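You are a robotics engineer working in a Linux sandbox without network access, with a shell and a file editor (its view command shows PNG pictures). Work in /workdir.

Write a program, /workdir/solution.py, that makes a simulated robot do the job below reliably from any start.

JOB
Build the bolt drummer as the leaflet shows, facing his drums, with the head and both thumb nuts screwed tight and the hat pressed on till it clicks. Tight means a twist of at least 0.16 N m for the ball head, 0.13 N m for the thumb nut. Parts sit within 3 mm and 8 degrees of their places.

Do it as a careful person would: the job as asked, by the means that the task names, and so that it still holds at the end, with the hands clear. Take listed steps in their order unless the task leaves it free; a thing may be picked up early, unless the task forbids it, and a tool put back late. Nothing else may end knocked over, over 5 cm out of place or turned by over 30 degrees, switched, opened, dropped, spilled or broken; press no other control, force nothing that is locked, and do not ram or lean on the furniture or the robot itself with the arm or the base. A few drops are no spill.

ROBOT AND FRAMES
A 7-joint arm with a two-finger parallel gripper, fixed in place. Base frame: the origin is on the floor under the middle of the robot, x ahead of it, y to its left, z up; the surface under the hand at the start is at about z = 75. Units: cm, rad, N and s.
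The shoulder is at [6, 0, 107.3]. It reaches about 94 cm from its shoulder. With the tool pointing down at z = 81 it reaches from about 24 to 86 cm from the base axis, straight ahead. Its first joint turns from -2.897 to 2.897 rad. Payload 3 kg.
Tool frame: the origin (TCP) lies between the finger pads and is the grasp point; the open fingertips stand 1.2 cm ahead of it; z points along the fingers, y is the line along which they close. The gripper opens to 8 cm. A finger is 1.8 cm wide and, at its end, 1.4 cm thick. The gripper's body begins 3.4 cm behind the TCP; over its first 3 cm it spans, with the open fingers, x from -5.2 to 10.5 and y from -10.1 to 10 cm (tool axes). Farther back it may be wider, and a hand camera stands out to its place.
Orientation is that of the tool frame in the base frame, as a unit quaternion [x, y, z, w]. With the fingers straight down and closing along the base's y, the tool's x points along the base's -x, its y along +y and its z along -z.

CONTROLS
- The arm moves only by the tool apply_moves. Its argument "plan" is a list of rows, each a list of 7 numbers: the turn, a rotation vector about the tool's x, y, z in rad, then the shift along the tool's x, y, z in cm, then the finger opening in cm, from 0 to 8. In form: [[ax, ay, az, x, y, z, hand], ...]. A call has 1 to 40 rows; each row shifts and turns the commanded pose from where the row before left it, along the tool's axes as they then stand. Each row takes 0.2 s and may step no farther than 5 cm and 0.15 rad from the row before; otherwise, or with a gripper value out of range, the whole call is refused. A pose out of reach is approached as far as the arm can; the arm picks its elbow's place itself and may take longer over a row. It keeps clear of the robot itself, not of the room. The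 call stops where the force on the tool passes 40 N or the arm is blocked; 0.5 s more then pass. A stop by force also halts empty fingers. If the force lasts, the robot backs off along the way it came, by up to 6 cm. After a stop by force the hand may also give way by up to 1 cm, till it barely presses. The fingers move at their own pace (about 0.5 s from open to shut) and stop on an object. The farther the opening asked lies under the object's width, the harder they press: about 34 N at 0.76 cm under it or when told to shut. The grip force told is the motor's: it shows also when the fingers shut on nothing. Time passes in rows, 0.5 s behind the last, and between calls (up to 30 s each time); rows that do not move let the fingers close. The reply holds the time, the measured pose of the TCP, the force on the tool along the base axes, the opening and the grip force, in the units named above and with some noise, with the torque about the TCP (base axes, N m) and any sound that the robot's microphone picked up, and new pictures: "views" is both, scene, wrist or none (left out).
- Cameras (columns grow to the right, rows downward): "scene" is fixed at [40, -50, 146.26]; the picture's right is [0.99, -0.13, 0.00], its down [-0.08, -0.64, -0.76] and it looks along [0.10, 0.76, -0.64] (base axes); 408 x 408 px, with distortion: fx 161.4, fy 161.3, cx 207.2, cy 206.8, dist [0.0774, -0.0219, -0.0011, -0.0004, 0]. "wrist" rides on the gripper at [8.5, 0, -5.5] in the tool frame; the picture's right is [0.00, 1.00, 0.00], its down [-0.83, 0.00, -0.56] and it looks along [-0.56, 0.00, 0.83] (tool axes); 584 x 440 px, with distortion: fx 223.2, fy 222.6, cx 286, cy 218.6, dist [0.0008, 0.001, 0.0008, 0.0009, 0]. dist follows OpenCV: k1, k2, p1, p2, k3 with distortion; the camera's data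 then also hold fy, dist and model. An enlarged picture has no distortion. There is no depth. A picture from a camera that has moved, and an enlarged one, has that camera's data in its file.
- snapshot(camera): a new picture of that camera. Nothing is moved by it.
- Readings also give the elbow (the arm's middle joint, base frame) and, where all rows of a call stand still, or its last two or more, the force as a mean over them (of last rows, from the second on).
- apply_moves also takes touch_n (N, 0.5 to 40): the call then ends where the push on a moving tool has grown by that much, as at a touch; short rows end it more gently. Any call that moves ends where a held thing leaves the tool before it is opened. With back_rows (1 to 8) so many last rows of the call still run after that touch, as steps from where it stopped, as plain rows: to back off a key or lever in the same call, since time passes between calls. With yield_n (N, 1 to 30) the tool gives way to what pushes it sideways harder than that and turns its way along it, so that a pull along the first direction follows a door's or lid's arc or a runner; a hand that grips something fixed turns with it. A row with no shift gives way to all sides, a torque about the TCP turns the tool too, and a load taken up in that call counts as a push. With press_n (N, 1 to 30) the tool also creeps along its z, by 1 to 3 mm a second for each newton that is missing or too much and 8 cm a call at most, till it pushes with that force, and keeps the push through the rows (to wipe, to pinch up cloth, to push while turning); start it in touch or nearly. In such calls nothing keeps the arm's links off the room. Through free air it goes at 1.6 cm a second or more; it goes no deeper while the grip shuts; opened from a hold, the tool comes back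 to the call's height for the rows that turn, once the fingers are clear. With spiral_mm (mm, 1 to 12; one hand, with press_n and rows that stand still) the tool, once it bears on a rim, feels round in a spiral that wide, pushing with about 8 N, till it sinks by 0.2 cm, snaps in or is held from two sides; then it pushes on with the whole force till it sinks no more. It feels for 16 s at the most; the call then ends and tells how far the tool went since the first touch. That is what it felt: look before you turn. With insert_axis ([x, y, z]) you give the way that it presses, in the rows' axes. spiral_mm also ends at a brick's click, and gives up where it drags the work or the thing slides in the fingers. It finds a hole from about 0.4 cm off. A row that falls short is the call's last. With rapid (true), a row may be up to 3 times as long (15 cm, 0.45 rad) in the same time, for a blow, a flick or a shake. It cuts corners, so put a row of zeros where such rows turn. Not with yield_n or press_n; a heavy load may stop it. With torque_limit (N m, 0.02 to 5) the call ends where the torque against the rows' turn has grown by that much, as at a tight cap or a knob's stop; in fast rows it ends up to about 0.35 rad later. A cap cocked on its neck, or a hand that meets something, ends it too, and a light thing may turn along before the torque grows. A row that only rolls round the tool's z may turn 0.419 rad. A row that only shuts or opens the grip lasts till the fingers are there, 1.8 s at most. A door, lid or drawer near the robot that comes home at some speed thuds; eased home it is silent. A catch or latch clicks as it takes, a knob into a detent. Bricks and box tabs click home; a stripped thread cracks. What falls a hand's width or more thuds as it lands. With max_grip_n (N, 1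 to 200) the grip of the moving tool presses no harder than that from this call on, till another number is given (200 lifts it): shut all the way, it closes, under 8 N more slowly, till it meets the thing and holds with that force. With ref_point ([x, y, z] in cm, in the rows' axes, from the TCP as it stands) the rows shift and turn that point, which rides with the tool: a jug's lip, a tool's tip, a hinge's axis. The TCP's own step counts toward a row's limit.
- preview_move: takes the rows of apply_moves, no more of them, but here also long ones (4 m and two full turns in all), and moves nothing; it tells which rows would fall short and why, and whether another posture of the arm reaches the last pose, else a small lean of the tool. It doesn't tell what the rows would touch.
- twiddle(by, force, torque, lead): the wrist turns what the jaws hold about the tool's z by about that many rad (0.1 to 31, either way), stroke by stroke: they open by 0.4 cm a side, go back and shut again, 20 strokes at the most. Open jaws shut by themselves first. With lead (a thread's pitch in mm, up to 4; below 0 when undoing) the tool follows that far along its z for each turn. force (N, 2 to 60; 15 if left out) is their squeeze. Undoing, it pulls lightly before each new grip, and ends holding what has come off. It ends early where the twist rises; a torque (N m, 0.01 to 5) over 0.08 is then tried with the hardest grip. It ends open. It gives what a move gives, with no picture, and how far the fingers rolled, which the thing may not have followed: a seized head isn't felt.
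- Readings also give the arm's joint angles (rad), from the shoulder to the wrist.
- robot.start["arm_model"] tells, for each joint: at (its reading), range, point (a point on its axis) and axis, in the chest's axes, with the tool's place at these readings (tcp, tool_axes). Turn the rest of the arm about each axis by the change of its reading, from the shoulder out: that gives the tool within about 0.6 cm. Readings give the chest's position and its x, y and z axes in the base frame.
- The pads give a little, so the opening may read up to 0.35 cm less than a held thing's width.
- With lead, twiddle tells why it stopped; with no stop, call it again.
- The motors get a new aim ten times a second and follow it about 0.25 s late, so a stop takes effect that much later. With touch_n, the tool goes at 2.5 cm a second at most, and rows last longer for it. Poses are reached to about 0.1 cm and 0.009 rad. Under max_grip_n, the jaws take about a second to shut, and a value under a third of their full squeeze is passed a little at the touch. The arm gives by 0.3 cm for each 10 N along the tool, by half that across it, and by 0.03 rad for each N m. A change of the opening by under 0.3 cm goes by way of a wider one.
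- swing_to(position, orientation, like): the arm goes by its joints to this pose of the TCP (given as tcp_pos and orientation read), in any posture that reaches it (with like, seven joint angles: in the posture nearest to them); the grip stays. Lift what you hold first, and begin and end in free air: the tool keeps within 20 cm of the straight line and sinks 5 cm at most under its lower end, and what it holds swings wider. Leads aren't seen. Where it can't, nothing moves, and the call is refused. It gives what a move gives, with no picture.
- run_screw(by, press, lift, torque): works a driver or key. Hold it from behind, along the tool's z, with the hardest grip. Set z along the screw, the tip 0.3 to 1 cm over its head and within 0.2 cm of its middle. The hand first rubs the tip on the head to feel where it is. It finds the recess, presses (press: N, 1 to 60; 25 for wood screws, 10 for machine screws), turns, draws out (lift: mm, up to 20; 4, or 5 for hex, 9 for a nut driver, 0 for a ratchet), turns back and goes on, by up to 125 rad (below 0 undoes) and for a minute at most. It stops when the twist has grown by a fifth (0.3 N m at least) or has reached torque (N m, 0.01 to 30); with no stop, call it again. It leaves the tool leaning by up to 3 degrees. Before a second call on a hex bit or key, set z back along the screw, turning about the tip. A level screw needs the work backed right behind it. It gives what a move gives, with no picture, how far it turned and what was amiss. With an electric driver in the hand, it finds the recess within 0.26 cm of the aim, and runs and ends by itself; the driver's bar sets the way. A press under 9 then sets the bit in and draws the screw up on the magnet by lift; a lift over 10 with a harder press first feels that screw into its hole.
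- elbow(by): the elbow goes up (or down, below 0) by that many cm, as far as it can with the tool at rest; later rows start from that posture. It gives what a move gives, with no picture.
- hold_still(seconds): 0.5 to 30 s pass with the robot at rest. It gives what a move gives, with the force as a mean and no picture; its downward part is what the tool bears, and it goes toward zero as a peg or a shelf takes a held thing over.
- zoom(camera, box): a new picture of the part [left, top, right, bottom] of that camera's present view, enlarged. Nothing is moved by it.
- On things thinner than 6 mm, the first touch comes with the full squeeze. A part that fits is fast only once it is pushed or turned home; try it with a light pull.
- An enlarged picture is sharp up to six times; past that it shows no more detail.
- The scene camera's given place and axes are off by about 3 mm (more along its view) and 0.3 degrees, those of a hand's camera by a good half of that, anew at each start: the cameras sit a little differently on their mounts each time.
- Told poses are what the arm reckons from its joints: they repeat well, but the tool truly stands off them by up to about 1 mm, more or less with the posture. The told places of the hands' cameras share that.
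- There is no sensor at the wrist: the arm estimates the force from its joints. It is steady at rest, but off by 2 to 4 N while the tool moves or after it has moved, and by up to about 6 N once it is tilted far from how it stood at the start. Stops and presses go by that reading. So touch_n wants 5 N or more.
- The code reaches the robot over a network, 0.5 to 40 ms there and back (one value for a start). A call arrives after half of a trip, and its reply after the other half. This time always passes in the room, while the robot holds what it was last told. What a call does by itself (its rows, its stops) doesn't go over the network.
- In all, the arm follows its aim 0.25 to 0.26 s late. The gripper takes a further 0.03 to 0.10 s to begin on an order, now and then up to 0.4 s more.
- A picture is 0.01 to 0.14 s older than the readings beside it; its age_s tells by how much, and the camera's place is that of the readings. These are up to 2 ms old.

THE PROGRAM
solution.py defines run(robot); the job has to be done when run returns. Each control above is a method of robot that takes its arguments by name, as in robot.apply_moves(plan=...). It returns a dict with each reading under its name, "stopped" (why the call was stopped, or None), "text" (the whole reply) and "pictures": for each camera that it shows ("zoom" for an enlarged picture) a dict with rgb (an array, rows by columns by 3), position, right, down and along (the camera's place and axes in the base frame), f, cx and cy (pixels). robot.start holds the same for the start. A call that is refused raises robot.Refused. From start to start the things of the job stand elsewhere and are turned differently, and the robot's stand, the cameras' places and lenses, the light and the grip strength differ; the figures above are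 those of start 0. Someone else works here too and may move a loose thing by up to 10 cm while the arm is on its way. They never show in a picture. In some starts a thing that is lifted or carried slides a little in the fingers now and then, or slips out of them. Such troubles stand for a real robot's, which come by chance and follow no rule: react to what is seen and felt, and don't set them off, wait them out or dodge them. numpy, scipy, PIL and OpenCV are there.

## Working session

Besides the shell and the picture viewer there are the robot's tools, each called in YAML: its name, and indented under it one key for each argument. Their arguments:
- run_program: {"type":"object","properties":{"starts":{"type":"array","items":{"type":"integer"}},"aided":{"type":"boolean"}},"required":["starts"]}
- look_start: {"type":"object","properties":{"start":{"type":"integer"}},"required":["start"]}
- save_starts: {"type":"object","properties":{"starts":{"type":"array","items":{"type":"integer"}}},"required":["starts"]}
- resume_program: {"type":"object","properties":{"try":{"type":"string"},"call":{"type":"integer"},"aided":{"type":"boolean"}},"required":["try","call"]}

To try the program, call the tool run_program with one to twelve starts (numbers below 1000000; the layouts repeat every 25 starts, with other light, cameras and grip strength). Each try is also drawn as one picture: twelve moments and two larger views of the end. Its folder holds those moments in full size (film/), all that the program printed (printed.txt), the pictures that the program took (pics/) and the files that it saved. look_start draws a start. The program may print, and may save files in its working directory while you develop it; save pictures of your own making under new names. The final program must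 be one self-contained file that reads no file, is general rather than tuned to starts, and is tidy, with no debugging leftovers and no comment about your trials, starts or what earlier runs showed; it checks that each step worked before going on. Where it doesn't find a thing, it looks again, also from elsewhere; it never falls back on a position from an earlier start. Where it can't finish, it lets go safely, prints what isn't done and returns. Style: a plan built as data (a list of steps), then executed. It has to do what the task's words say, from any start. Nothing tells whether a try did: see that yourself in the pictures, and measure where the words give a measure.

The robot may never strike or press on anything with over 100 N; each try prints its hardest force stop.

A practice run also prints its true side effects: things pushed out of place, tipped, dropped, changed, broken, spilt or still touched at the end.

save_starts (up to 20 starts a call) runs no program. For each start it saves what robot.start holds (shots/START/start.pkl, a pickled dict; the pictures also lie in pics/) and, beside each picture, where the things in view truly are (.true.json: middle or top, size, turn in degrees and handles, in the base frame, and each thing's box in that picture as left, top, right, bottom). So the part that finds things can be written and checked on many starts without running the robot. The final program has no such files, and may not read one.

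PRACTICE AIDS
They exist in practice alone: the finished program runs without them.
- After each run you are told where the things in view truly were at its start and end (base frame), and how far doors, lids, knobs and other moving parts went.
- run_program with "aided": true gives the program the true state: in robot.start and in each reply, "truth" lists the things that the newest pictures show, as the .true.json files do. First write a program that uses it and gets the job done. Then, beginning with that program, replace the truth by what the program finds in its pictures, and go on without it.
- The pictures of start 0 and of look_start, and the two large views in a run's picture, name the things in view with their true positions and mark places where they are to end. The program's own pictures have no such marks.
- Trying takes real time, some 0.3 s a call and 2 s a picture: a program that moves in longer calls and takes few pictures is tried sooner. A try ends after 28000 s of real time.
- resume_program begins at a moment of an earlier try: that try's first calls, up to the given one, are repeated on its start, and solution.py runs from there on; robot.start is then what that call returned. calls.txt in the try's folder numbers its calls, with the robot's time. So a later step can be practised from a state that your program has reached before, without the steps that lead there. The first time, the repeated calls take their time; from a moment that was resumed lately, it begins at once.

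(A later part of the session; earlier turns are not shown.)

run_program:
  starts: [16,11,25,22,44,27,32,33,34,35,37,40]
  aided: true

```text
start 16: the program ran to its end; ended at 1475 s after 801 calls; force stops 0; side effects: none; picture: runs/034_start16/film.png
truly, at the start (base frame, cm): long nut middle [41.6, 74.7, 76.5], turned 138.0 degrees; wide washer middle [52.7, 49.9, 76.9], turned -45.0 degrees; leg nut middle [30.3, 80.7, 76.1], turned 135.0 degrees; coil spring middle [56.6, 43.3, 77.1], turned 160.0 degrees; arm nut middle [44.9, 22.6, 77.1], turned -3.0 degrees; steel sleeve middle [47.0, 36.4, 77.9], turned -45.0 degrees; small cymbal middle [15.2, 74.6, 76.9], turned -45.0 degrees; felt washer middle [24.7, 53.7, 76.8], turned -45.0 degrees; small cymbal middle [61.5, 41.0, 76.9], turned -45.0 degrees; tall sleeve middle [21.6, 70.4, 78.9], turned -45.0 degrees; large cymbal middle [10.6, 67.2, 76.9], turned -45.0 degrees; brass sleeve middle [17.0, 61.7, 76.8], turned 33.0 degrees; brass sleeve middle [37.7, 27.2, 75.6], turned 134.0 degrees; copper drum middle [15.6, 51.7, 76.3], turned 133.0 degrees; six-sided drum middle [24.9, 47.2, 76.4], turned 179.0 degrees; ball bearing middle [30.3, 49.6, 77.6], turned -157.0 degrees
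truly, at the end (base frame, cm): long nut middle [41.6, 59.3, 78.1], turned -107.0 degrees; wide washer middle [41.5, 59.4, 79.7], turned -47.0 degrees; leg nut middle [40.4, 58.3, 79.0], turned -45.0 degrees; coil spring middle [41.5, 59.3, 82.6], turned 159.0 degrees; arm nut middle [39.9, 57.7, 83.7], turned -45.0 degrees; steel sleeve middle [34.3, 63.7, 78.9], turned -41.0 degrees; small cymbal middle [34.3, 63.7, 82.0], turned 116.0 degrees; small cymbal middle [34.3, 63.7, 81.1], turned -32.0 degrees; tall sleeve middle [45.6, 52.0, 79.9], turned 177.0 degrees; large cymbal middle [45.5, 51.9, 83.1], turned 178.0 degrees; brass sleeve middle [34.5, 58.4, 77.8], turned -104.0 degrees; copper drum middle [34.5, 58.4, 79.9], turned 43.0 degrees; six-sided drum middle [40.3, 52.3, 79.9], turned 133.0 degrees; ball bearing middle [35.7, 53.8, 78.7], turned 134.0 degrees; ball head middle [41.5, 59.3, 86.7], turned -28.0 degrees; steel hat middle [41.5, 59.3, 88.3], turned 144.0 degrees
long nut: it is not where it was seen
The drummer is built.
real 4034 calls 801 clock 1474.8

start 11: the program ran to its end; ended at 1359 s after 755 calls; force stops 0; side effects: none; picture: runs/034_start11/film.png
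truly, at the start (base frame, cm): long nut middle [32.5, 67.6, 77.1], turned 122.0 degrees; wide washer middle [59.8, 42.8, 76.9], turned -45.0 degrees; leg nut middle [36.9, 75.5, 76.0], turned 30.0 degrees; coil spring middle [63.3, 38.3, 77.1], turned 133.0 degrees; arm nut middle [61.0, 26.3, 77.3], turned -45.0 degrees; steel sleeve middle [54.1, 29.3, 77.9], turned -45.0 degrees; small cymbal middle [22.3, 67.5, 76.9], turned -45.0 degrees; small cymbal middle [68.6, 33.9, 76.9], turned -45.0 degrees; tall sleeve middle [28.6, 63.3, 78.9], turned -45.0 degrees; large cymbal middle [17.7, 60.1, 76.9], turned -45.0 degrees; brass sleeve middle [52.8, 24.5, 76.8], turned 60.0 degrees; copper drum middle [39.4, 31.9, 76.4], turned 47.0 degrees; six-sided drum middle [21.5, 54.4, 76.4], turned -156.0 degrees; ball bearing middle [46.6, 22.5, 77.6], turned 109.0 degrees; ball head middle [44.2, 64.1, 77.1], turned -142.0 degrees; steel hat middle [57.1, 34.0, 76.2], turned 56.0 degrees
truly, at the end (base frame, cm): long nut middle [48.3, 52.4, 78.1], turned 74.0 degrees; wide washer middle [48.2, 52.4, 79.7], turned -46.0 degrees; leg nut middle [47.2, 51.4, 79.0], turned -45.0 degrees; coil spring middle [48.3, 52.4, 82.6], turned 125.0 degrees; arm nut middle [46.7, 50.9, 83.7], turned -44.0 degrees; steel sleeve middle [40.9, 56.7, 78.9], turned -51.0 degrees; small cymbal middle [40.9, 56.7, 82.0], turned -153.0 degrees; small cymbal middle [40.9, 56.7, 81.1], turned -31.0 degrees; tall sleeve middle [52.4, 45.1, 79.9], turned 179.0 degrees; large cymbal middle [52.4, 45.1, 83.1], turned 180.0 degrees; copper drum middle [41.2, 51.3, 79.9], turned 47.0 degrees; six-sided drum middle [47.1, 45.4, 79.9], turned -166.0 degrees; ball bearing middle [42.5, 46.7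, 78.7], turned 135.0 degrees; ball head middle [48.2, 52.4, 86.7], turned -9.0 degrees; steel hat middle [48.2, 52.4, 88.3], turned 71.0 degrees; thumb nut middle [52.4, 45.1, 83.9], turned 141.0 degrees
long nut: it is not where it was seen
The drummer is built.
real 3693 calls 755 clock 1359.4

start 25: the program ran to its end; ended at 1350 s after 753 calls; force stops 0; side effects: none; picture: runs/034_start25/film.png
truly, at the start (base frame, cm): wide washer middle [52.7, 35.7, 76.9], turned -45.0 degrees; leg nut middle [26.8, 73.3, 75.9], turned -142.0 degrees; coil spring middle [59.7, 32.7, 77.1], turned 103.0 degrees; arm nut middle [53.9, 19.3, 77.3], turned -45.0 degrees; steel sleeve middle [47.0, 22.3, 77.9], turned -45.0 degrees; small cymbal middle [61.5, 26.9, 76.9], turned -45.0 degrees; large cymbal middle [10.6, 53.0, 76.9], turned -45.0 degrees; copper drum middle [35.9, 11.3, 75.8], turned -153.0 degrees; ball bearing middle [24.5, 23.0, 75.6], turned 133.0 degrees; thumb nut middle [44.0, 28.3, 76.1], turned -145.0 degrees; thumb nut middle [51.4, 27.4, 76.1], turned -89.0 degrees; drummer leaflet middle [63.5, 46.5, 88.3], turned -45.0 degrees; kitchen scale tare button middle [78.4, 11.3, 76.9], slid to -0.0 (shut 0.0, open 0.2); steel plinth middle [38.5, 42.8, 81.1], turned -45.0 degrees; blue project board middle [35.0, 39.3, 77.3], turned -45.0 degrees; kitchen scale middle [80.6, 21.2, 75.9], turned -45.0 degrees
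truly, at the end (base frame, cm): long nut middle [41.3, 45.3, 78.1], turned 15.0 degrees; wide washer middle [41.4, 45.2, 79.7], turned -31.0 degrees; leg nut middle [40.3, 44.2, 79.0], turned -47.0 degrees; coil spring middle [41.4, 45.3, 82.6], turned -80.0 degrees; arm nut middle [39.8, 43.8, 83.7], turned -45.0 degrees; steel sleeve middle [34.1, 49.6, 78.9], turned -46.0 degrees; small cymbal middle [34.1, 49.6, 82.0], turned -169.0 degrees; small cymbal middle [34.0, 49.6, 81.1], turned -31.0 degrees; tall sleeve middle [45.5, 37.9, 79.9], turned -77.0 degrees; large cymbal middle [45.5, 38.0, 83.1], turned -46.0 degrees; brass sleeve middle [34.3, 44.2, 77.8], turned -124.0 degrees; copper drum middle [34.3, 44.2, 79.9], turned 11.0 degrees; six-sided drum middle [40.2, 38.2, 79.9], turned 74.0 degrees; ball bearing middle [35.6, 39.6, 78.7], turned 134.0 degrees; ball head middle [41.4, 45.3, 86.7], turned -41.0 degrees; steel hat middle [41.4, 45.3, 88.3], turned 30.0 degrees
truly, parts that move: kitchen scale tare button slides from 0 (shut) to 2 (open) mm: -0 at the start, -0 to -0 on the way, -0 at the end; space key slides from 0 (shut) to 4 (open) mm: -0 at the start, -0 to -0 on the way, -0 at the end; v key slides from 0 (shut) to 4 (open) mm: -0 at the start, -0 to -0 on the way, -0 at the end; left alt key slides from 0 (shut) to 4 (open) mm: -0 at the start, -0 to -0 on the way, -0 at the end; left control key slides from 0 (shut) to 4 (open) mm: -0 at the start, -0 to -0 on the way, -0 at the end; system key slides from 0 (shut) to 4 (open) mm: -0 at the start, -0 to -0 on the way, -0 at the end; c key slides from 0 (shut) to 4 (open) mm: -0 at the start, -0 to -0 on the way, -0 at the end; x key slides from 0 (shut) to 4 (open) mm: -0 at the start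, -0 to -0 on the way, -0 at the end
felt washer: stopped in row 8: the held thing left the tool; the commanded pose is now the measured one
The drummer is built.
real 3730 calls 753 clock 1350.2

start 22: the program ran to its end; ended at 1364 s after 739 calls; force stops 0; side effects: none; picture: runs/034_start22/film.png
truly, at the start (base frame, cm): long nut middle [52.0, 64.0, 76.5], turned -126.0 degrees; wide washer middle [66.8, 35.7, 76.9], turned -45.0 degrees; leg nut middle [38.0, 65.1, 76.5], turned -10.0 degrees; coil spring middle [71.4, 31.1, 77.1], turned -45.0 degrees; arm nut middle [65.3, 15.3, 77.6], turned -66.0 degrees; steel sleeve middle [61.2, 22.3, 77.9], turned -45.0 degrees; small cymbal middle [29.3, 60.5, 76.9], turned -45.0 degrees; felt washer middle [38.9, 39.6, 76.8], turned -45.0 degrees; small cymbal middle [75.7, 26.9, 76.9], turned -45.0 degrees; tall sleeve middle [35.7, 56.2, 78.9], turned -45.0 degrees; large cymbal middle [24.7, 53.0, 76.9], turned -45.0 degrees; brass sleeve middle [39.0, 57.6, 76.8], turned -153.0 degrees; brass sleeve middle [30.8, 35.6, 76.2], turned 7.0 degrees; copper drum middle [35.1, 31.9, 76.2], turned -26.0 degrees; six-sided drum middle [33.7, 51.8, 76.4], turned 23.0 degrees; ball bearing middle [44.4, 19.5, 77.0], turned -8.0 degrees
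truly, at the end (base frame, cm): long nut middle [55.4, 45.4, 78.1], turned 14.0 degrees; wide washer middle [55.4, 45.5, 79.7], turned -46.0 degrees; leg nut middle [54.3, 44.4, 79.0], turned -44.0 degrees; coil spring middle [55.4, 45.5, 82.6], turned -47.0 degrees; arm nut middle [53.8, 43.9, 83.7], turned -45.0 degrees; steel sleeve middle [48.1, 49.8, 78.9], turned -25.0 degrees; small cymbal middle [48.1, 49.8, 81.1], turned 118.0 degrees; small cymbal middle [48.1, 49.8, 82.0], turned -35.0 degrees; tall sleeve middle [59.5, 38.1, 79.9], turned -32.0 degrees; large cymbal middle [59.5, 38.1, 83.1], turned -47.0 degrees; copper drum middle [48.4, 44.4, 79.9], turned 35.0 degrees; six-sided drum middle [54.2, 38.4, 79.9], turned -46.0 degrees; ball bearing middle [49.6, 39.9, 78.7], turned -46.0 degrees; ball head middle [55.4, 45.5, 86.7], turned 81.0 degrees; steel hat middle [55.4, 45.5, 88.3], turned -46.0 degrees; thumb nut middle [59.5, 38.0, 83.9], turned 95.0 degrees
steel sleeve: stopped in row 4: the held thing left the tool; the commanded pose is now the measured one
steel sleeve: stopped in row 11: the held thing left the tool; the commanded pose is now the measured one
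arm nut: the fingers did not close on it
The drummer is built.
real 3568 calls 739 clock 1363.7

start 44: the program ran to its end; ended at 1278 s after 699 calls; force stops 0; side effects: none; picture: runs/034_start44/film.png
truly, at the start (base frame, cm): long nut middle [76.6, 7.6, 76.5], turned -117.0 degrees; wide washer middle [67.5, -17.0, 76.9], turned -90.0 degrees; leg nut middle [66.0, 26.0, 76.8], turned 7.0 degrees; coil spring middle [69.9, -25.6, 77.1], turned 139.0 degrees; arm nut middle [51.1, -29.7, 76.7], turned 38.0 degrees; steel sleeve middle [54.0, -22.5, 77.9], turned -90.0 degrees; small cymbal middle [58.5, 27.0, 76.9], turned -90.0 degrees; felt washer middle [50.5, 5.5, 76.8], turned -90.0 degrees; small cymbal middle [67.5, -29.5, 76.9], turned -90.0 degrees; tall sleeve middle [60.0, 19.5, 78.9], turned -90.0 degrees; large cymbal middle [50.0, 25.0, 76.9], turned -90.0 degrees; brass sleeve middle [43.1, 3.9, 76.8], turned -152.0 degrees; brass sleeve middle [39.2, -19.4, 76.2], turned 7.0 degrees; copper drum middle [53.0, 10.6, 76.4], turned 157.0 degrees; six-sided drum middle [56.4, 33.2, 76.1], turned -123.0 degrees; ball bearing middle [40.2, -12.1, 77.0], turned 57.0 degrees
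truly, at the end (base frame, cm): long nut middle [66.3, -2.1, 78.1], turned 30.0 degrees; wide washer middle [66.3, -2.1, 79.7], turned -61.0 degrees; leg nut middle [64.8, -2.1, 79.0], turned -88.0 degrees; coil spring middle [66.3, -2.1, 82.6], turned 140.0 degrees; arm nut middle [64.1, -2.1, 83.7], turned -90.0 degrees; steel sleeve middle [64.1, 6.2, 78.9], turned -91.0 degrees; small cymbal middle [64.2, 6.1, 82.0], turned 163.0 degrees; small cymbal middle [64.2, 6.2, 81.1], turned 29.0 degrees; tall sleeve middle [64.0, -10.2, 79.9], turned -76.0 degrees; large cymbal middle [64.0, -10.2, 83.1], turned -92.0 degrees; brass sleeve middle [60.5, 2.1, 77.8], turned 111.0 degrees; copper drum middle [60.6, 2.1, 79.9], turned 158.0 degrees; six-sided drum middle [60.5, -6.3, 79.9], turned 149.0 degrees; ball bearing middle [58.2, -2.0, 78.7], turned 90.0 degrees; ball head middle [66.3, -2.1, 86.7], turned -30.0 degrees; steel hat middle [66.3, -2.1, 88.3], turned -77.0 degrees
The drummer is built.
real 3637 calls 699 clock 1277.7

start 27: the program ran to its end; ended at 1430 s after 760 calls; force stops 0; side effects: none; picture: runs/034_start27/film.png
truly, at the start (base frame, cm): long nut middle [40.4, 71.6, 77.1], turned -91.0 degrees; wide washer middle [66.8, 49.9, 76.9], turned -45.0 degrees; leg nut middle [32.1, 79.3, 76.5], turned 117.0 degrees; coil spring middle [74.3, 45.3, 77.1], turned 106.0 degrees; arm nut middle [66.8, 38.2, 77.6], turned 130.0 degrees; steel sleeve middle [61.2, 36.4, 77.9], turned -45.0 degrees; small cymbal middle [29.3, 74.6, 76.9], turned -45.0 degrees; felt washer middle [38.9, 53.7, 76.8], turned -45.0 degrees; small cymbal middle [75.7, 41.0, 76.9], turned -45.0 degrees; tall sleeve middle [35.7,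 70.4, 78.9], turned -45.0 degrees; large cymbal middle [24.7, 67.2, 76.9], turned -45.0 degrees; brass sleeve middle [32.2, 70.5, 76.8], turned -125.0 degrees; brass sleeve middle [59.1, 26.9, 76.8], turned -129.0 degrees; copper drum middle [35.7, 41.4, 75.8], turned -101.0 degrees; six-sided drum middle [27.6, 58.5, 76.4], turned 4.0 degrees; ball bearing middle [53.1, 24.9, 77.0], turned -44.0 degrees
truly, at the end (base frame, cm): long nut middle [55.5, 59.5, 78.1], turned -46.0 degrees; wide washer middle [55.4, 59.5, 79.7], turned -45.0 degrees; leg nut middle [54.4, 58.5, 79.0], turned -46.0 degrees; coil spring middle [55.5, 59.5, 82.6], turned 103.0 degrees; arm nut middle [53.9, 57.9, 83.7], turned -45.0 degrees; steel sleeve middle [48.1, 63.8, 78.9], turned 15.0 degrees; small cymbal middle [48.2, 63.8, 82.0], turned -3.0 degrees; small cymbal middle [48.2, 63.7, 81.1], turned 29.0 degrees; tall sleeve middle [59.7, 52.2, 79.9], turned -31.0 degrees; large cymbal middle [59.6, 52.2, 83.1], turned 179.0 degrees; brass sleeve middle [48.5, 58.4, 77.8], turned 100.0 degrees; copper drum middle [48.5, 58.4, 79.9], turned -101.0 degrees; six-sided drum middle [54.3, 52.4, 79.9], turned -166.0 degrees; ball bearing middle [49.7, 53.9, 78.7], turned -45.0 degrees; ball head middle [55.5, 59.5, 86.7], turned 126.0 degrees; steel hat middle [55.5, 59.5, 88.3], turned -138.0 degrees
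arm nut: it is not where it was seen
The drummer is built.
real 3772 calls 760 clock 1429.5

start 32: the program ran to its end; ended at 1242 s after 679 calls; force stops 0; side effects: none; picture: runs/034_start32/film.png
truly, at the start (base frame, cm): long nut middle [41.4, 73.4, 77.1], turned -118.0 degrees; wide washer middle [66.8, 42.8, 76.9], turned -45.0 degrees; leg nut middle [35.0, 72.5, 77.9], turned -44.0 degrees; coil spring middle [68.4, 37.3, 77.1], turned -127.0 degrees; arm nut middle [46.8, 29.6, 77.1], turned -135.0 degrees; steel sleeve middle [61.2, 29.3, 77.9], turned -45.0 degrees; small cymbal middle [29.3, 67.5, 76.9], turned -45.0 degrees; felt washer middle [38.9, 46.7, 76.8], turned -45.0 degrees; small cymbal middle [75.7, 33.9, 76.9], turned -45.0 degrees; tall sleeve middle [35.7, 63.3, 78.9], turned -45.0 degrees; large cymbal middle [24.7, 60.1, 76.9], turned -45.0 degrees; brass sleeve middle [30.3, 45.0, 76.8], turned -96.0 degrees; brass sleeve middle [66.8, 33.2, 76.8], turned -74.0 degrees; copper drum middle [67.0, 27.2, 76.4], turned -28.0 degrees; six-sided drum middle [33.0, 60.2, 76.4], turned 151.0 degrees; ball bearing middle [48.5, 19.8, 77.0], turned -121.0 degrees
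truly, at the end (base frame, cm): long nut middle [55.3, 52.4, 78.1], turned 15.0 degrees; wide washer middle [55.3, 52.4, 79.7], turned -46.0 degrees; leg nut middle [54.3, 51.3, 79.0], turned -46.0 degrees; coil spring middle [55.4, 52.4, 82.6], turned -115.0 degrees; arm nut middle [53.9, 50.8, 83.7], turned -44.0 degrees; steel sleeve middle [48.0, 56.7, 78.9], turned -32.0 degrees; small cymbal middle [48.0, 56.7, 82.0], turned 117.0 degrees; small cymbal middle [48.0, 56.7, 81.1], turned -46.0 degrees; tall sleeve middle [59.5, 45.0, 79.9], turned -31.0 degrees; large cymbal middle [59.5, 45.1, 83.1], turned 103.0 degrees; brass sleeve middle [48.3, 51.3, 77.8], turned 16.0 degrees; copper drum middle [48.3, 51.3, 79.9], turned -14.0 degrees; six-sided drum middle [54.3, 45.3, 79.9], turned 14.0 degrees; ball bearing middle [49.6, 46.7, 78.7], turned 135.0 degrees; ball head middle [55.4, 52.4, 86.7], turned 46.0 degrees; steel hat middle [55.4, 52.4, 88.3], turned -169.0 degrees
The drummer is built.
real 3538 calls 679 clock 1242.2

start 33: the program ran to its end; ended at 1330 s after 717 calls; force stops 0; side effects: none; picture: runs/034_start33/film.png
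truly, at the start (base frame, cm): long nut middle [27.6, 60.5, 77.1], turned 60.0 degrees; wide washer middle [59.7, 28.7, 76.9], turned -45.0 degrees; leg nut middle [39.3, 57.0, 76.0], turned 27.0 degrees; coil spring middle [63.3, 18.3, 77.1], turned 16.0 degrees; arm nut middle [61.0, 12.2, 77.3], turned -45.0 degrees; steel sleeve middle [54.1, 15.2, 77.9], turned -45.0 degrees; small cymbal middle [22.3, 53.4, 76.9], turned -45.0 degrees; felt washer middle [31.8, 32.5, 76.8], turned -45.0 degrees; small cymbal middle [68.6, 19.8, 76.9], turned -45.0 degrees; tall sleeve middle [28.6, 49.2, 78.9], turned -45.0 degrees; large cymbal middle [17.7, 46.0, 76.9], turned -45.0 degrees; brass sleeve middle [17.6, 33.4, 75.6], turned -46.0 degrees; brass sleeve middle [56.9, 23.3, 76.8], turned 135.0 degrees; copper drum middle [43.7, 5.2, 75.8], turned 176.0 degrees; six-sided drum middle [14.3, 36.0, 75.8], turned -16.0 degrees; ball bearing middle [31.9, 24.8, 77.6], turned -178.0 degrees
truly, at the end (base frame, cm): long nut middle [48.2, 38.4, 78.1], turned -105.0 degrees; wide washer middle [48.2, 38.5, 79.7], turned -31.0 degrees; leg nut middle [47.1, 37.3, 79.0], turned -44.0 degrees; coil spring middle [48.2, 38.5, 82.6], turned -88.0 degrees; arm nut middle [46.6, 36.9, 83.7], turned -45.0 degrees; steel sleeve middle [40.9, 42.7, 78.9], turned -46.0 degrees; small cymbal middle [40.9, 42.7, 82.0], turned -169.0 degrees; small cymbal middle [40.9, 42.7, 81.1], turned -46.0 degrees; tall sleeve middle [52.4, 31.1, 79.9], turned -46.0 degrees; large cymbal middle [52.4, 31.1, 83.1], turned -46.0 degrees; brass sleeve middle [41.1, 37.3, 77.8], turned 118.0 degrees; copper drum middle [41.1, 37.3, 79.9], turned -154.0 degrees; six-sided drum middle [47.1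, 31.3, 79.9], turned -45.0 degrees; ball bearing middle [42.5, 32.8, 78.7], turned 135.0 degrees; ball head middle [48.2, 38.4, 86.7], turned -8.0 degrees; steel hat middle [48.2, 38.4, 88.3], turned 155.0 degrees
The drummer is built.
real 3657 calls 717 clock 1330.0

start 34: the program ran to its end; ended at 1420 s after 761 calls; force stops 0; side effects: none; picture: runs/034_start34/film.png
truly, at the start (base frame, cm): long nut middle [81.4, 21.6, 77.1], turned -55.0 degrees; wide washer middle [77.5, -7.0, 76.9], turned -90.0 degrees; leg nut middle [80.9, 35.5, 76.3], turned 29.0 degrees; coil spring middle [74.5, -13.5, 77.1], turned 38.0 degrees; arm nut middle [52.1, -20.6, 77.0], turned 117.0 degrees; steel sleeve middle [64.0, -12.5, 77.9], turned -90.0 degrees; small cymbal middle [68.5, 37.0, 76.9], turned -90.0 degrees; felt washer middle [60.5, 15.5, 76.8], turned -90.0 degrees; small cymbal middle [77.5, -19.5, 76.9], turned -90.0 degrees; tall sleeve middle [70.0, 29.5, 78.9], turned -90.0 degrees; large cymbal middle [60.0, 35.0, 76.9], turned -90.0 degrees; brass sleeve middle [59.4, 10.5, 76.8], turned 36.0 degrees; brass sleeve middle [64.4, -19.5, 76.8], turned 13.0 degrees; copper drum middle [60.5, 3.7, 76.4], turned 118.0 degrees; six-sided drum middle [49.6, 6.2, 75.8], turned 179.0 degrees; ball bearing middle [48.7, -9.8, 77.0], turned -131.0 degrees
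truly, at the end (base frame, cm): long nut middle [76.3, 7.8, 78.1], turned 90.0 degrees; wide washer middle [76.3, 7.9, 79.7], turned -91.0 degrees; leg nut middle [74.8, 7.8, 79.0], turned -90.0 degrees; coil spring middle [76.3, 7.9, 82.6], turned 45.0 degrees; arm nut middle [74.0, 7.9, 83.7], turned -89.0 degrees; steel sleeve middle [74.1, 16.1, 78.9], turned -60.0 degrees; small cymbal middle [74.2, 16.1, 82.0], turned 162.0 degrees; small cymbal middle [74.2, 16.1, 81.1], turned -76.0 degrees; tall sleeve middle [74.0, -0.3, 79.9], turned 134.0 degrees; large cymbal middle [74.0, -0.3, 83.1], turned -92.0 degrees; copper drum middle [70.5, 12.1, 79.9], turned 118.0 degrees; six-sided drum middle [70.5, 3.6, 79.9], turned 150.0 degrees; ball bearing middle [68.2, 7.9, 78.7], turned -90.0 degrees; ball head middle [76.3, 7.9, 86.7], turned -95.0 degrees; steel hat middle [76.3, 7.9, 88.3], turned -26.0 degrees; thumb nut middle [74.2, 16.1, 82.8], turned -57.0 degrees
arm nut: it is not where it was seen
thumb nut: stopped in row 15: the held thing left the tool; the commanded pose is now the measured one
The drummer is built.
real 3943 calls 761 clock 1419.5

start 35: the program ran to its end; ended at 1359 s after 729 calls; force stops 0; side effects: none; picture: runs/034_start35/film.png
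truly, at the start (base frame, cm): long nut middle [34.2, 66.4, 76.5], turned -171.0 degrees; wide washer middle [59.8, 28.6, 76.9], turned -45.0 degrees; leg nut middle [26.5, 60.4, 76.5], turned 71.0 degrees; coil spring middle [64.1, 26.1, 77.1], turned -165.0 degrees; arm nut middle [55.8, 19.4, 77.6], turned 138.0 degrees; steel sleeve middle [54.1, 15.2, 77.9], turned -45.0 degrees; small cymbal middle [22.3, 53.4, 76.9], turned -45.0 degrees; felt washer middle [31.8, 32.5, 76.8], turned -45.0 degrees; small cymbal middle [68.6, 19.8, 76.9], turned -45.0 degrees; tall sleeve middle [28.6, 49.1, 78.9], turned -45.0 degrees; large cymbal middle [17.7, 46.0, 76.9], turned -45.0 degrees; brass sleeve middle [31.2, 27.2, 76.8], turned 53.0 degrees; brass sleeve middle [27.2, 42.6, 76.8], turned 130.0 degrees; copper drum middle [50.4, 12.5, 76.4], turned -66.0 degrees; six-sided drum middle [24.6, 25.1, 75.8], turned 161.0 degrees; ball bearing middle [45.8, 3.9, 77.0], turned 70.0 degrees
truly, at the end (base frame, cm): long nut middle [48.5, 38.2, 78.1], turned -45.0 degrees; wide washer middle [48.5, 38.3, 79.7], turned -1.0 degrees; leg nut middle [47.4, 37.2, 79.0], turned -45.0 degrees; coil spring middle [48.5, 38.3, 82.6], turned 153.0 degrees; arm nut middle [46.9, 36.7, 83.7], turned -44.0 degrees; steel sleeve middle [41.1, 42.5, 78.9], turned -45.0 degrees; small cymbal middle [41.1, 42.5, 82.0], turned -154.0 degrees; small cymbal middle [41.1, 42.5, 81.1], turned -46.0 degrees; tall sleeve middle [52.7, 30.9, 79.9], turned -45.0 degrees; large cymbal middle [52.6, 31.0, 83.1], turned -46.0 degrees; brass sleeve middle [47.4, 31.2, 77.8], turned 110.0 degrees; brass sleeve middle [41.3, 37.1, 77.8], turned 129.0 degrees; copper drum middle [41.4, 37.2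, 79.9], turned -21.0 degrees; six-sided drum middle [47.4, 31.2, 79.9], turned 135.0 degrees; ball bearing middle [42.7, 32.5, 78.7], turned 135.0 degrees; ball head middle [48.4, 38.2, 86.7], turned -140.0 degrees
arm nut: the fingers did not close on it
ball head: it is not where it was seen
The drummer is built.
real 3507 calls 729 clock 1358.3

start 37: the program ran to its end; ended at 1441 s after 789 calls; force stops 0; side effects: none; picture: runs/034_start37/film.png
truly, at the start (base frame, cm): long nut middle [29.9, 77.7, 76.5], turned 97.0 degrees; wide washer middle [49.1, 46.3, 76.9], turned -45.0 degrees; leg nut middle [34.2, 70.6, 76.0], turned -19.0 degrees; coil spring middle [54.7, 34.7, 77.1], turned 23.0 degrees; arm nut middle [50.4, 29.9, 77.3], turned -45.0 degrees; steel sleeve middle [43.5, 32.9, 77.9], turned -45.0 degrees; small cymbal middle [11.7, 71.1, 76.9], turned -45.0 degrees; felt washer middle [21.2, 50.2, 76.8], turned -45.0 degrees; small cymbal middle [58.0, 37.5, 76.9], turned -45.0 degrees; tall sleeve middle [18.0, 66.8, 78.9], turned -45.0 degrees; large cymbal middle [7.1, 63.6, 76.9], turned -45.0 degrees; brass sleeve middle [5.2, 72.9, 76.2], turned 11.0 degrees; brass sleeve middle [49.4, 38.4, 76.8], turned 135.0 degrees; copper drum middle [29.8, 37.3, 76.4], turned -32.0 degrees; six-sided drum middle [28.1, 28.4, 75.8], turned -5.0 degrees; ball bearing middle [41.2, 30.4, 77.6], turned 124.0 degrees
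truly, at the end (base frame, cm): long nut middle [37.9, 55.8, 78.1], turned -167.0 degrees; wide washer middle [37.9, 55.8, 79.7], turned -47.0 degrees; leg nut middle [36.8, 54.8, 79.0], turned -45.0 degrees; coil spring middle [38.0, 55.9, 82.6], turned 22.0 degrees; arm nut middle [36.4, 54.3, 83.7], turned -45.0 degrees; steel sleeve middle [30.6, 60.2, 78.9], turned -2.0 degrees; small cymbal middle [30.7, 60.3, 81.1], turned 118.0 degrees; small cymbal middle [30.6, 60.2, 82.0], turned -33.0 degrees; tall sleeve middle [42.0, 48.5, 79.9], turned 163.0 degrees; large cymbal middle [42.0, 48.5, 83.1], turned 178.0 degrees; brass sleeve middle [30.9, 54.8, 77.8], turned 162.0 degrees; copper drum middle [30.9, 54.8, 79.9], turned -34.0 degrees; six-sided drum middle [36.7, 48.8, 79.9], turned 14.0 degrees; ball bearing middle [32.1, 50.3, 78.7], turned 134.0 degrees; ball head middle [37.9, 55.8, 86.7], turned -49.0 degrees; steel hat middle [37.9, 55.8, 88.3], turned 89.0 degrees
thumb nut: it is not where it was seen
The drummer is built.
real 3840 calls 789 clock 1440.7

start 40: the program ran to its end; ended at 1369 s after 771 calls; force stops 0; side effects: none; picture: runs/034_start40/film.png
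truly, at the start (base frame, cm): long nut middle [63.2, 25.7, 77.1], turned 8.0 degrees; wide washer middle [67.5, -12.0, 76.9], turned -90.0 degrees; leg nut middle [65.9, 34.6, 77.6], turned -145.0 degrees; coil spring middle [67.5, -18.5, 77.1], turned -90.0 degrees; arm nut middle [56.7, -24.5, 77.3], turned -90.0 degrees; steel sleeve middle [54.0, -17.5, 77.9], turned -90.0 degrees; small cymbal middle [58.5, 32.0, 76.9], turned -90.0 degrees; felt washer middle [50.5, 10.5, 76.8], turned -90.0 degrees; small cymbal middle [67.5, -24.5, 76.9], turned -90.0 degrees; tall sleeve middle [60.0, 24.5, 78.9], turned -90.0 degrees; large cymbal middle [50.0, 30.0, 76.9], turned -90.0 degrees; brass sleeve middle [45.4, 42.6, 76.2], turned 22.0 degrees; brass sleeve middle [58.4, 16.9, 76.8], turned 92.0 degrees; copper drum middle [38.7, -11.8, 75.8], turned -25.0 degrees; six-sided drum middle [49.6, 24.0, 76.4], turned 44.0 degrees; ball bearing middle [57.0, -11.9, 77.6], turned -70.0 degrees
truly, at the end (base frame, cm): long nut middle [66.3, 2.9, 78.1], turned 90.0 degrees; wide washer middle [66.3, 2.9, 79.7], turned -61.0 degrees; leg nut middle [64.7, 2.9, 79.0], turned -90.0 degrees; coil spring middle [66.3, 2.8, 82.6], turned -91.0 degrees; arm nut middle [64.1, 2.8, 83.7], turned -90.0 degrees; steel sleeve middle [64.2, 11.1, 78.9], turned -90.0 degrees; small cymbal middle [64.1, 11.0, 82.0], turned -106.0 degrees; small cymbal middle [64.2, 11.1, 81.1], turned 44.0 degrees; tall sleeve middle [64.0, -5.3, 79.9], turned 103.0 degrees; large cymbal middle [64.1, -5.3, 83.1], turned -91.0 degrees; brass sleeve middle [60.5, 7.0, 77.8], turned 22.0 degrees; copper drum middle [60.5, 7.1, 79.9], turned -11.0 degrees; six-sided drum middle [60.5, -1.4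, 79.9], turned 89.0 degrees; ball bearing middle [58.2, 2.9, 78.7], turned -90.0 degrees; ball head middle [66.3, 2.8, 86.7], turned 0.0 degrees; steel hat middle [66.3, 2.8, 88.3], turned 11.0 degrees
felt washer: it does not go onto its post
The drummer is built.
real 3795 calls 771 clock 1369.4
```

```bash
cd /workdir && ls && wc -l src/*.py && grep -E "TWIDDLE|RUNDOWN" runs/034_start*/log.txt | cut -c1-220 | head -80
```

```text
dev
pics
runs
shots
solution.py
src
start0
    88 src/a_head.py
   213 src/b_shapes.py
   265 src/c_parts.py
   242 src/d_sight.py
   212 src/e_find.py
   118 src/f_reach.py
   169 src/g_arm.py
   152 src/h_bench.py
   232 src/i_plan.py
   411 src/j_build.py
    54 src/k_job.py
  2156 total
runs/034_start11/log.txt:   # RUNDOWN q3 0.27 off [ 0.06 -0.03  0.03]
runs/034_start11/log.txt:   # TWIDDLE 0.192 STOP [('leg nut', -45.0), ('arm nut', -44.0), ('ball head', -8.0)] -> [('leg nut', -45.0), ('arm nut', -44.0), ('ball head', -9.0)] q3 0.04
runs/034_start11/log.txt:   # RUNDOWN q3 -0.23 off [-0.04 -0.13 -0.05]
runs/034_start11/log.txt:   # TWIDDLE 0.156 no [] -> [] q3 -0.29
runs/034_start11/log.txt:   # TWIDDLE 0.143 STOP [] -> [] q3 -0.22
runs/034_start11/log.txt:   # RUNDOWN q3 0.29 off [-0.02  0.02 -0.04]
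runs/034_start11/log.txt:   # TWIDDLE 0.156 STOP [] -> [] q3 0.12
runs/034_start16/log.txt:   # RUNDOWN q3 0.24 off [-0.01 -0.03 -0.02]
runs/034_start16/log.txt:   # TWIDDLE 0.192 STOP [('leg nut', -44.0), ('arm nut', -44.0)] -> [('leg nut', -44.0), ('arm nut', -44.0)] q3 0.04
runs/034_start16/log.txt:   # RUNDOWN q3 -0.23 off [-0.01  0.    0.02]
runs/034_start16/log.txt:   # TWIDDLE 0.156 STOP [] -> [] q3 -0.29
runs/034_start16/log.txt:   # RUNDOWN q3 0.19 off [ 0.03 -0.01  0.03]
runs/034_start16/log.txt:   # TWIDDLE 0.156 STOP [] -> [] q3 0.01
runs/034_start22/log.txt:   # RUNDOWN q3 -0.02 off [0.04 0.04 0.06]
runs/034_start22/log.txt:   # TWIDDLE 0.192 STOP [('leg nut', -44.0), ('arm nut', -44.0)] -> [('leg nut', -44.0), ('arm nut', -44.0)] q3 -0.24
runs/034_start22/log.txt:   # RUNDOWN q3 -0.49 off [ 0.    0.03 -0.03]
runs/034_start22/log.txt:   # TWIDDLE 0.156 STOP [] -> [] q3 -0.55
runs/034_start22/log.txt:   # RUNDOWN q3 0.39 off [ 0.06 -0.05 -0.03]
runs/034_start22/log.txt:   # TWIDDLE 0.156 STOP [] -> [] q3 0.26
runs/034_start25/log.txt:   # RUNDOWN q3 0.56 off [ 0.   -0.09 -0.02]
runs/034_start25/log.txt:   # TWIDDLE 0.192 STOP [('leg nut', -46.0), ('arm nut', -45.0), ('ball head', -41.0)] -> [('leg nut', -46.0), ('arm nut', -45.0), ('ball head', -41.0)] q3 0.34
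runs/034_start25/log.txt:   # RUNDOWN q3 0.11 off [ 0.03 -0.08  0.02]
runs/034_start25/log.txt:   # TWIDDLE 0.156 STOP [('thumb nut', 174.0)] -> [('thumb nut', 174.0)] q3 0.04
runs/034_start25/log.txt:   # RUNDOWN q3 0.35 off [ 0.02  0.01 -0.02]
runs/034_start25/log.txt:   # TWIDDLE 0.156 STOP [('thumb nut', -109.0)] -> [('thumb nut', -110.0)] q3 0.14
runs/034_start27/log.txt:   # RUNDOWN q3 0.31 off [ 0.03  0.01 -0.01]
runs/034_start27/log.txt:   # TWIDDLE 0.192 STOP [('leg nut', -45.0), ('arm nut', -44.0)] -> [('leg nut', -45.0), ('arm nut', -44.0)] q3 0.08
runs/034_start27/log.txt:   # RUNDOWN q3 -0.07 off [0.06 0.02 0.01]
runs/034_start27/log.txt:   # TWIDDLE 0.156 no [] -> [] q3 -0.13
runs/034_start27/log.txt:   # TWIDDLE 0.143 STOP [] -> [] q3 -0.11
runs/034_start27/log.txt:   # RUNDOWN q3 0.48 off [-0.02  0.01  0.02]
runs/034_start27/log.txt:   # TWIDDLE 0.156 STOP [] -> [] q3 0.26
runs/034_start32/log.txt:   # RUNDOWN q3 0.27 off [ 0.05 -0.    0.01]
runs/034_start32/log.txt:   # TWIDDLE 0.192 STOP [('leg nut', -46.0), ('arm nut', -44.0)] -> [('leg nut', -46.0), ('arm nut', -44.0)] q3 0.01
runs/034_start32/log.txt:   # RUNDOWN q3 -0.16 off [-0.07 -0.01  0.03]
runs/034_start32/log.txt:   # TWIDDLE 0.156 STOP [] -> [] q3 -0.27
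runs/034_start32/log.txt:   # RUNDOWN q3 0.28 off [-0.03 -0.06 -0.02]
runs/034_start32/log.txt:   # TWIDDLE 0.156 STOP [] -> [] q3 0.11
runs/034_start33/log.txt:   # RUNDOWN q3 0.18 off [-0.    0.01  0.03]
runs/034_start33/log.txt:   # TWIDDLE 0.192 STOP [('leg nut', -44.0), ('arm nut', -44.0)] -> [('leg nut', -44.0), ('arm nut', -44.0)] q3 -0.02
runs/034_start33/log.txt:   # RUNDOWN q3 -0.17 off [ 0.02 -0.02  0.07]
runs/034_start33/log.txt:   # TWIDDLE 0.156 STOP [] -> [] q3 -0.26
runs/034_start33/log.txt:   # RUNDOWN q3 0.13 off [0.01 0.   0.01]
runs/034_start33/log.txt:   # TWIDDLE 0.156 STOP [] -> [] q3 -0.09
runs/034_start34/log.txt:   # RUNDOWN q3 0.32 off [ 0.06 -0.03 -0.04]
runs/034_start34/log.txt:   # TWIDDLE 0.192 STOP [('leg nut', -89.0), ('arm nut', -89.0)] -> [('leg nut', -90.0), ('arm nut', -89.0)] q3 0.05
runs/034_start34/log.txt:   # RUNDOWN q3 -0.15 off [0.03 0.02 0.01]
runs/034_start34/log.txt:   # TWIDDLE 0.156 STOP [] -> [] q3 -0.26
runs/034_start34/log.txt:   # RUNDOWN q3 0.47 off [-0.07 -0.02  0.05]
runs/034_start34/log.txt:   # TWIDDLE 0.156 STOP [] -> [] q3 0.29
runs/034_start35/log.txt:   # RUNDOWN q3 0.02 off [-0.01  0.02 -0.04]
runs/034_start35/log.txt:   # TWIDDLE 0.192 STOP [('leg nut', -45.0), ('arm nut', -44.0)] -> [('leg nut', -45.0), ('arm nut', -44.0)] q3 -0.23
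runs/034_start35/log.txt:   # RUNDOWN q3 -0.25 off [-0.04  0.05  0.08]
runs/034_start35/log.txt:   # TWIDDLE 0.156 STOP [] -> [] q3 -0.36
runs/034_start35/log.txt:   # RUNDOWN q3 -0.01 off [ 0.   -0.01 -0.  ]
runs/034_start35/log.txt:   # TWIDDLE 0.156 STOP [] -> [] q3 -0.22
runs/034_start37/log.txt:   # RUNDOWN q3 0.3 off [ 0.07 -0.06 -0.02]
runs/034_start37/log.txt:   # TWIDDLE 0.192 STOP [('leg nut', -45.0), ('arm nut', -45.0)] -> [('leg nut', -45.0), ('arm nut', -45.0)] q3 0.09
runs/034_start37/log.txt:   # RUNDOWN q3 -0.13 off [-0.01  0.1  -0.03]
runs/034_start37/log.txt:   # TWIDDLE 0.156 STOP [] -> [] q3 -0.19
runs/034_start37/log.txt:   # RUNDOWN q3 0.23 off [ 0.02  0.07 -0.04]
runs/034_start37/log.txt:   # TWIDDLE 0.156 STOP [] -> [] q3 0.06
runs/034_start40/log.txt:   # RUNDOWN q3 0.22 off [0.03 0.   0.03]
runs/034_start40/log.txt:   # TWIDDLE 0.192 STOP [('leg nut', -90.0), ('arm nut', -89.0)] -> [('leg nut', -90.0), ('arm nut', -89.0)] q3 0.02
runs/034_start40/log.txt:   # RUNDOWN q3 -0.06 off [-0.06 -0.05  0.03]
runs/034_start40/log.txt:   # TWIDDLE 0.156 STOP [] -> [] q3 -0.16
runs/034_start40/log.txt:   # RUNDOWN q3 0.26 off [0.02 0.03 0.04]
runs/034_start40/log.txt:   # TWIDDLE 0.156 STOP [] -> [] q3 0.08
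runs/034_start44/log.txt:   # RUNDOWN q3 0.37 off [-0.05  0.03 -0.05]
runs/034_start44/log.txt:   # TWIDDLE 0.192 STOP [('leg nut', -87.0), ('arm nut', -89.0)] -> [('leg nut', -87.0), ('arm nut', -90.0)] q3 0.12
runs/034_start44/log.txt:   # RUNDOWN q3 -0.07 off [-0.01 -0.02  0.  ]
runs/034_start44/log.txt:   # TWIDDLE 0.156 STOP [] -> [] q3 -0.23
runs/034_start44/log.txt:   # RUNDOWN q3 0.21 off [ 0.03  0.04 -0.03]
runs/034_start44/log.txt:   # TWIDDLE 0.156 STOP [] -> [] q3 0.02
```

```bash
cd /workdir && cat dev/build.py
```

```text
"""python3 dev/build.py [extra.py ...] : src/*.py (+extras) -> solution.py"""
import glob,sys
s=''.join(open(f).read() for f in sorted(glob.glob('/workdir/src/*.py')))
for f in sys.argv[1:]: s+='\n\n'+open(f).read()
open('/workdir/solution.py','w').write(s); compile(s,'s','exec'); print(len(s.splitlines()),'lines')
20:10 probes (0.09 rad) for thumb nut twist; dev/x_free.py logs free/seated twists; end pinch skews; head handles
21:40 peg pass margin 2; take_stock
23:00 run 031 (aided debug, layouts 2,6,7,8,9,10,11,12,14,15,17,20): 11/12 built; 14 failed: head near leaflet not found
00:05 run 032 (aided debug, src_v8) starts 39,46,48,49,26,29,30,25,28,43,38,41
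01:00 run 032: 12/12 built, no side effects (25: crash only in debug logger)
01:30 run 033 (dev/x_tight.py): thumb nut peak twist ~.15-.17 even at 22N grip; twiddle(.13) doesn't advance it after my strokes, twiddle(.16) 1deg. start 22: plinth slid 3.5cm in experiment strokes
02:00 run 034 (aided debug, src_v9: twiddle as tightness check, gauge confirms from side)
```

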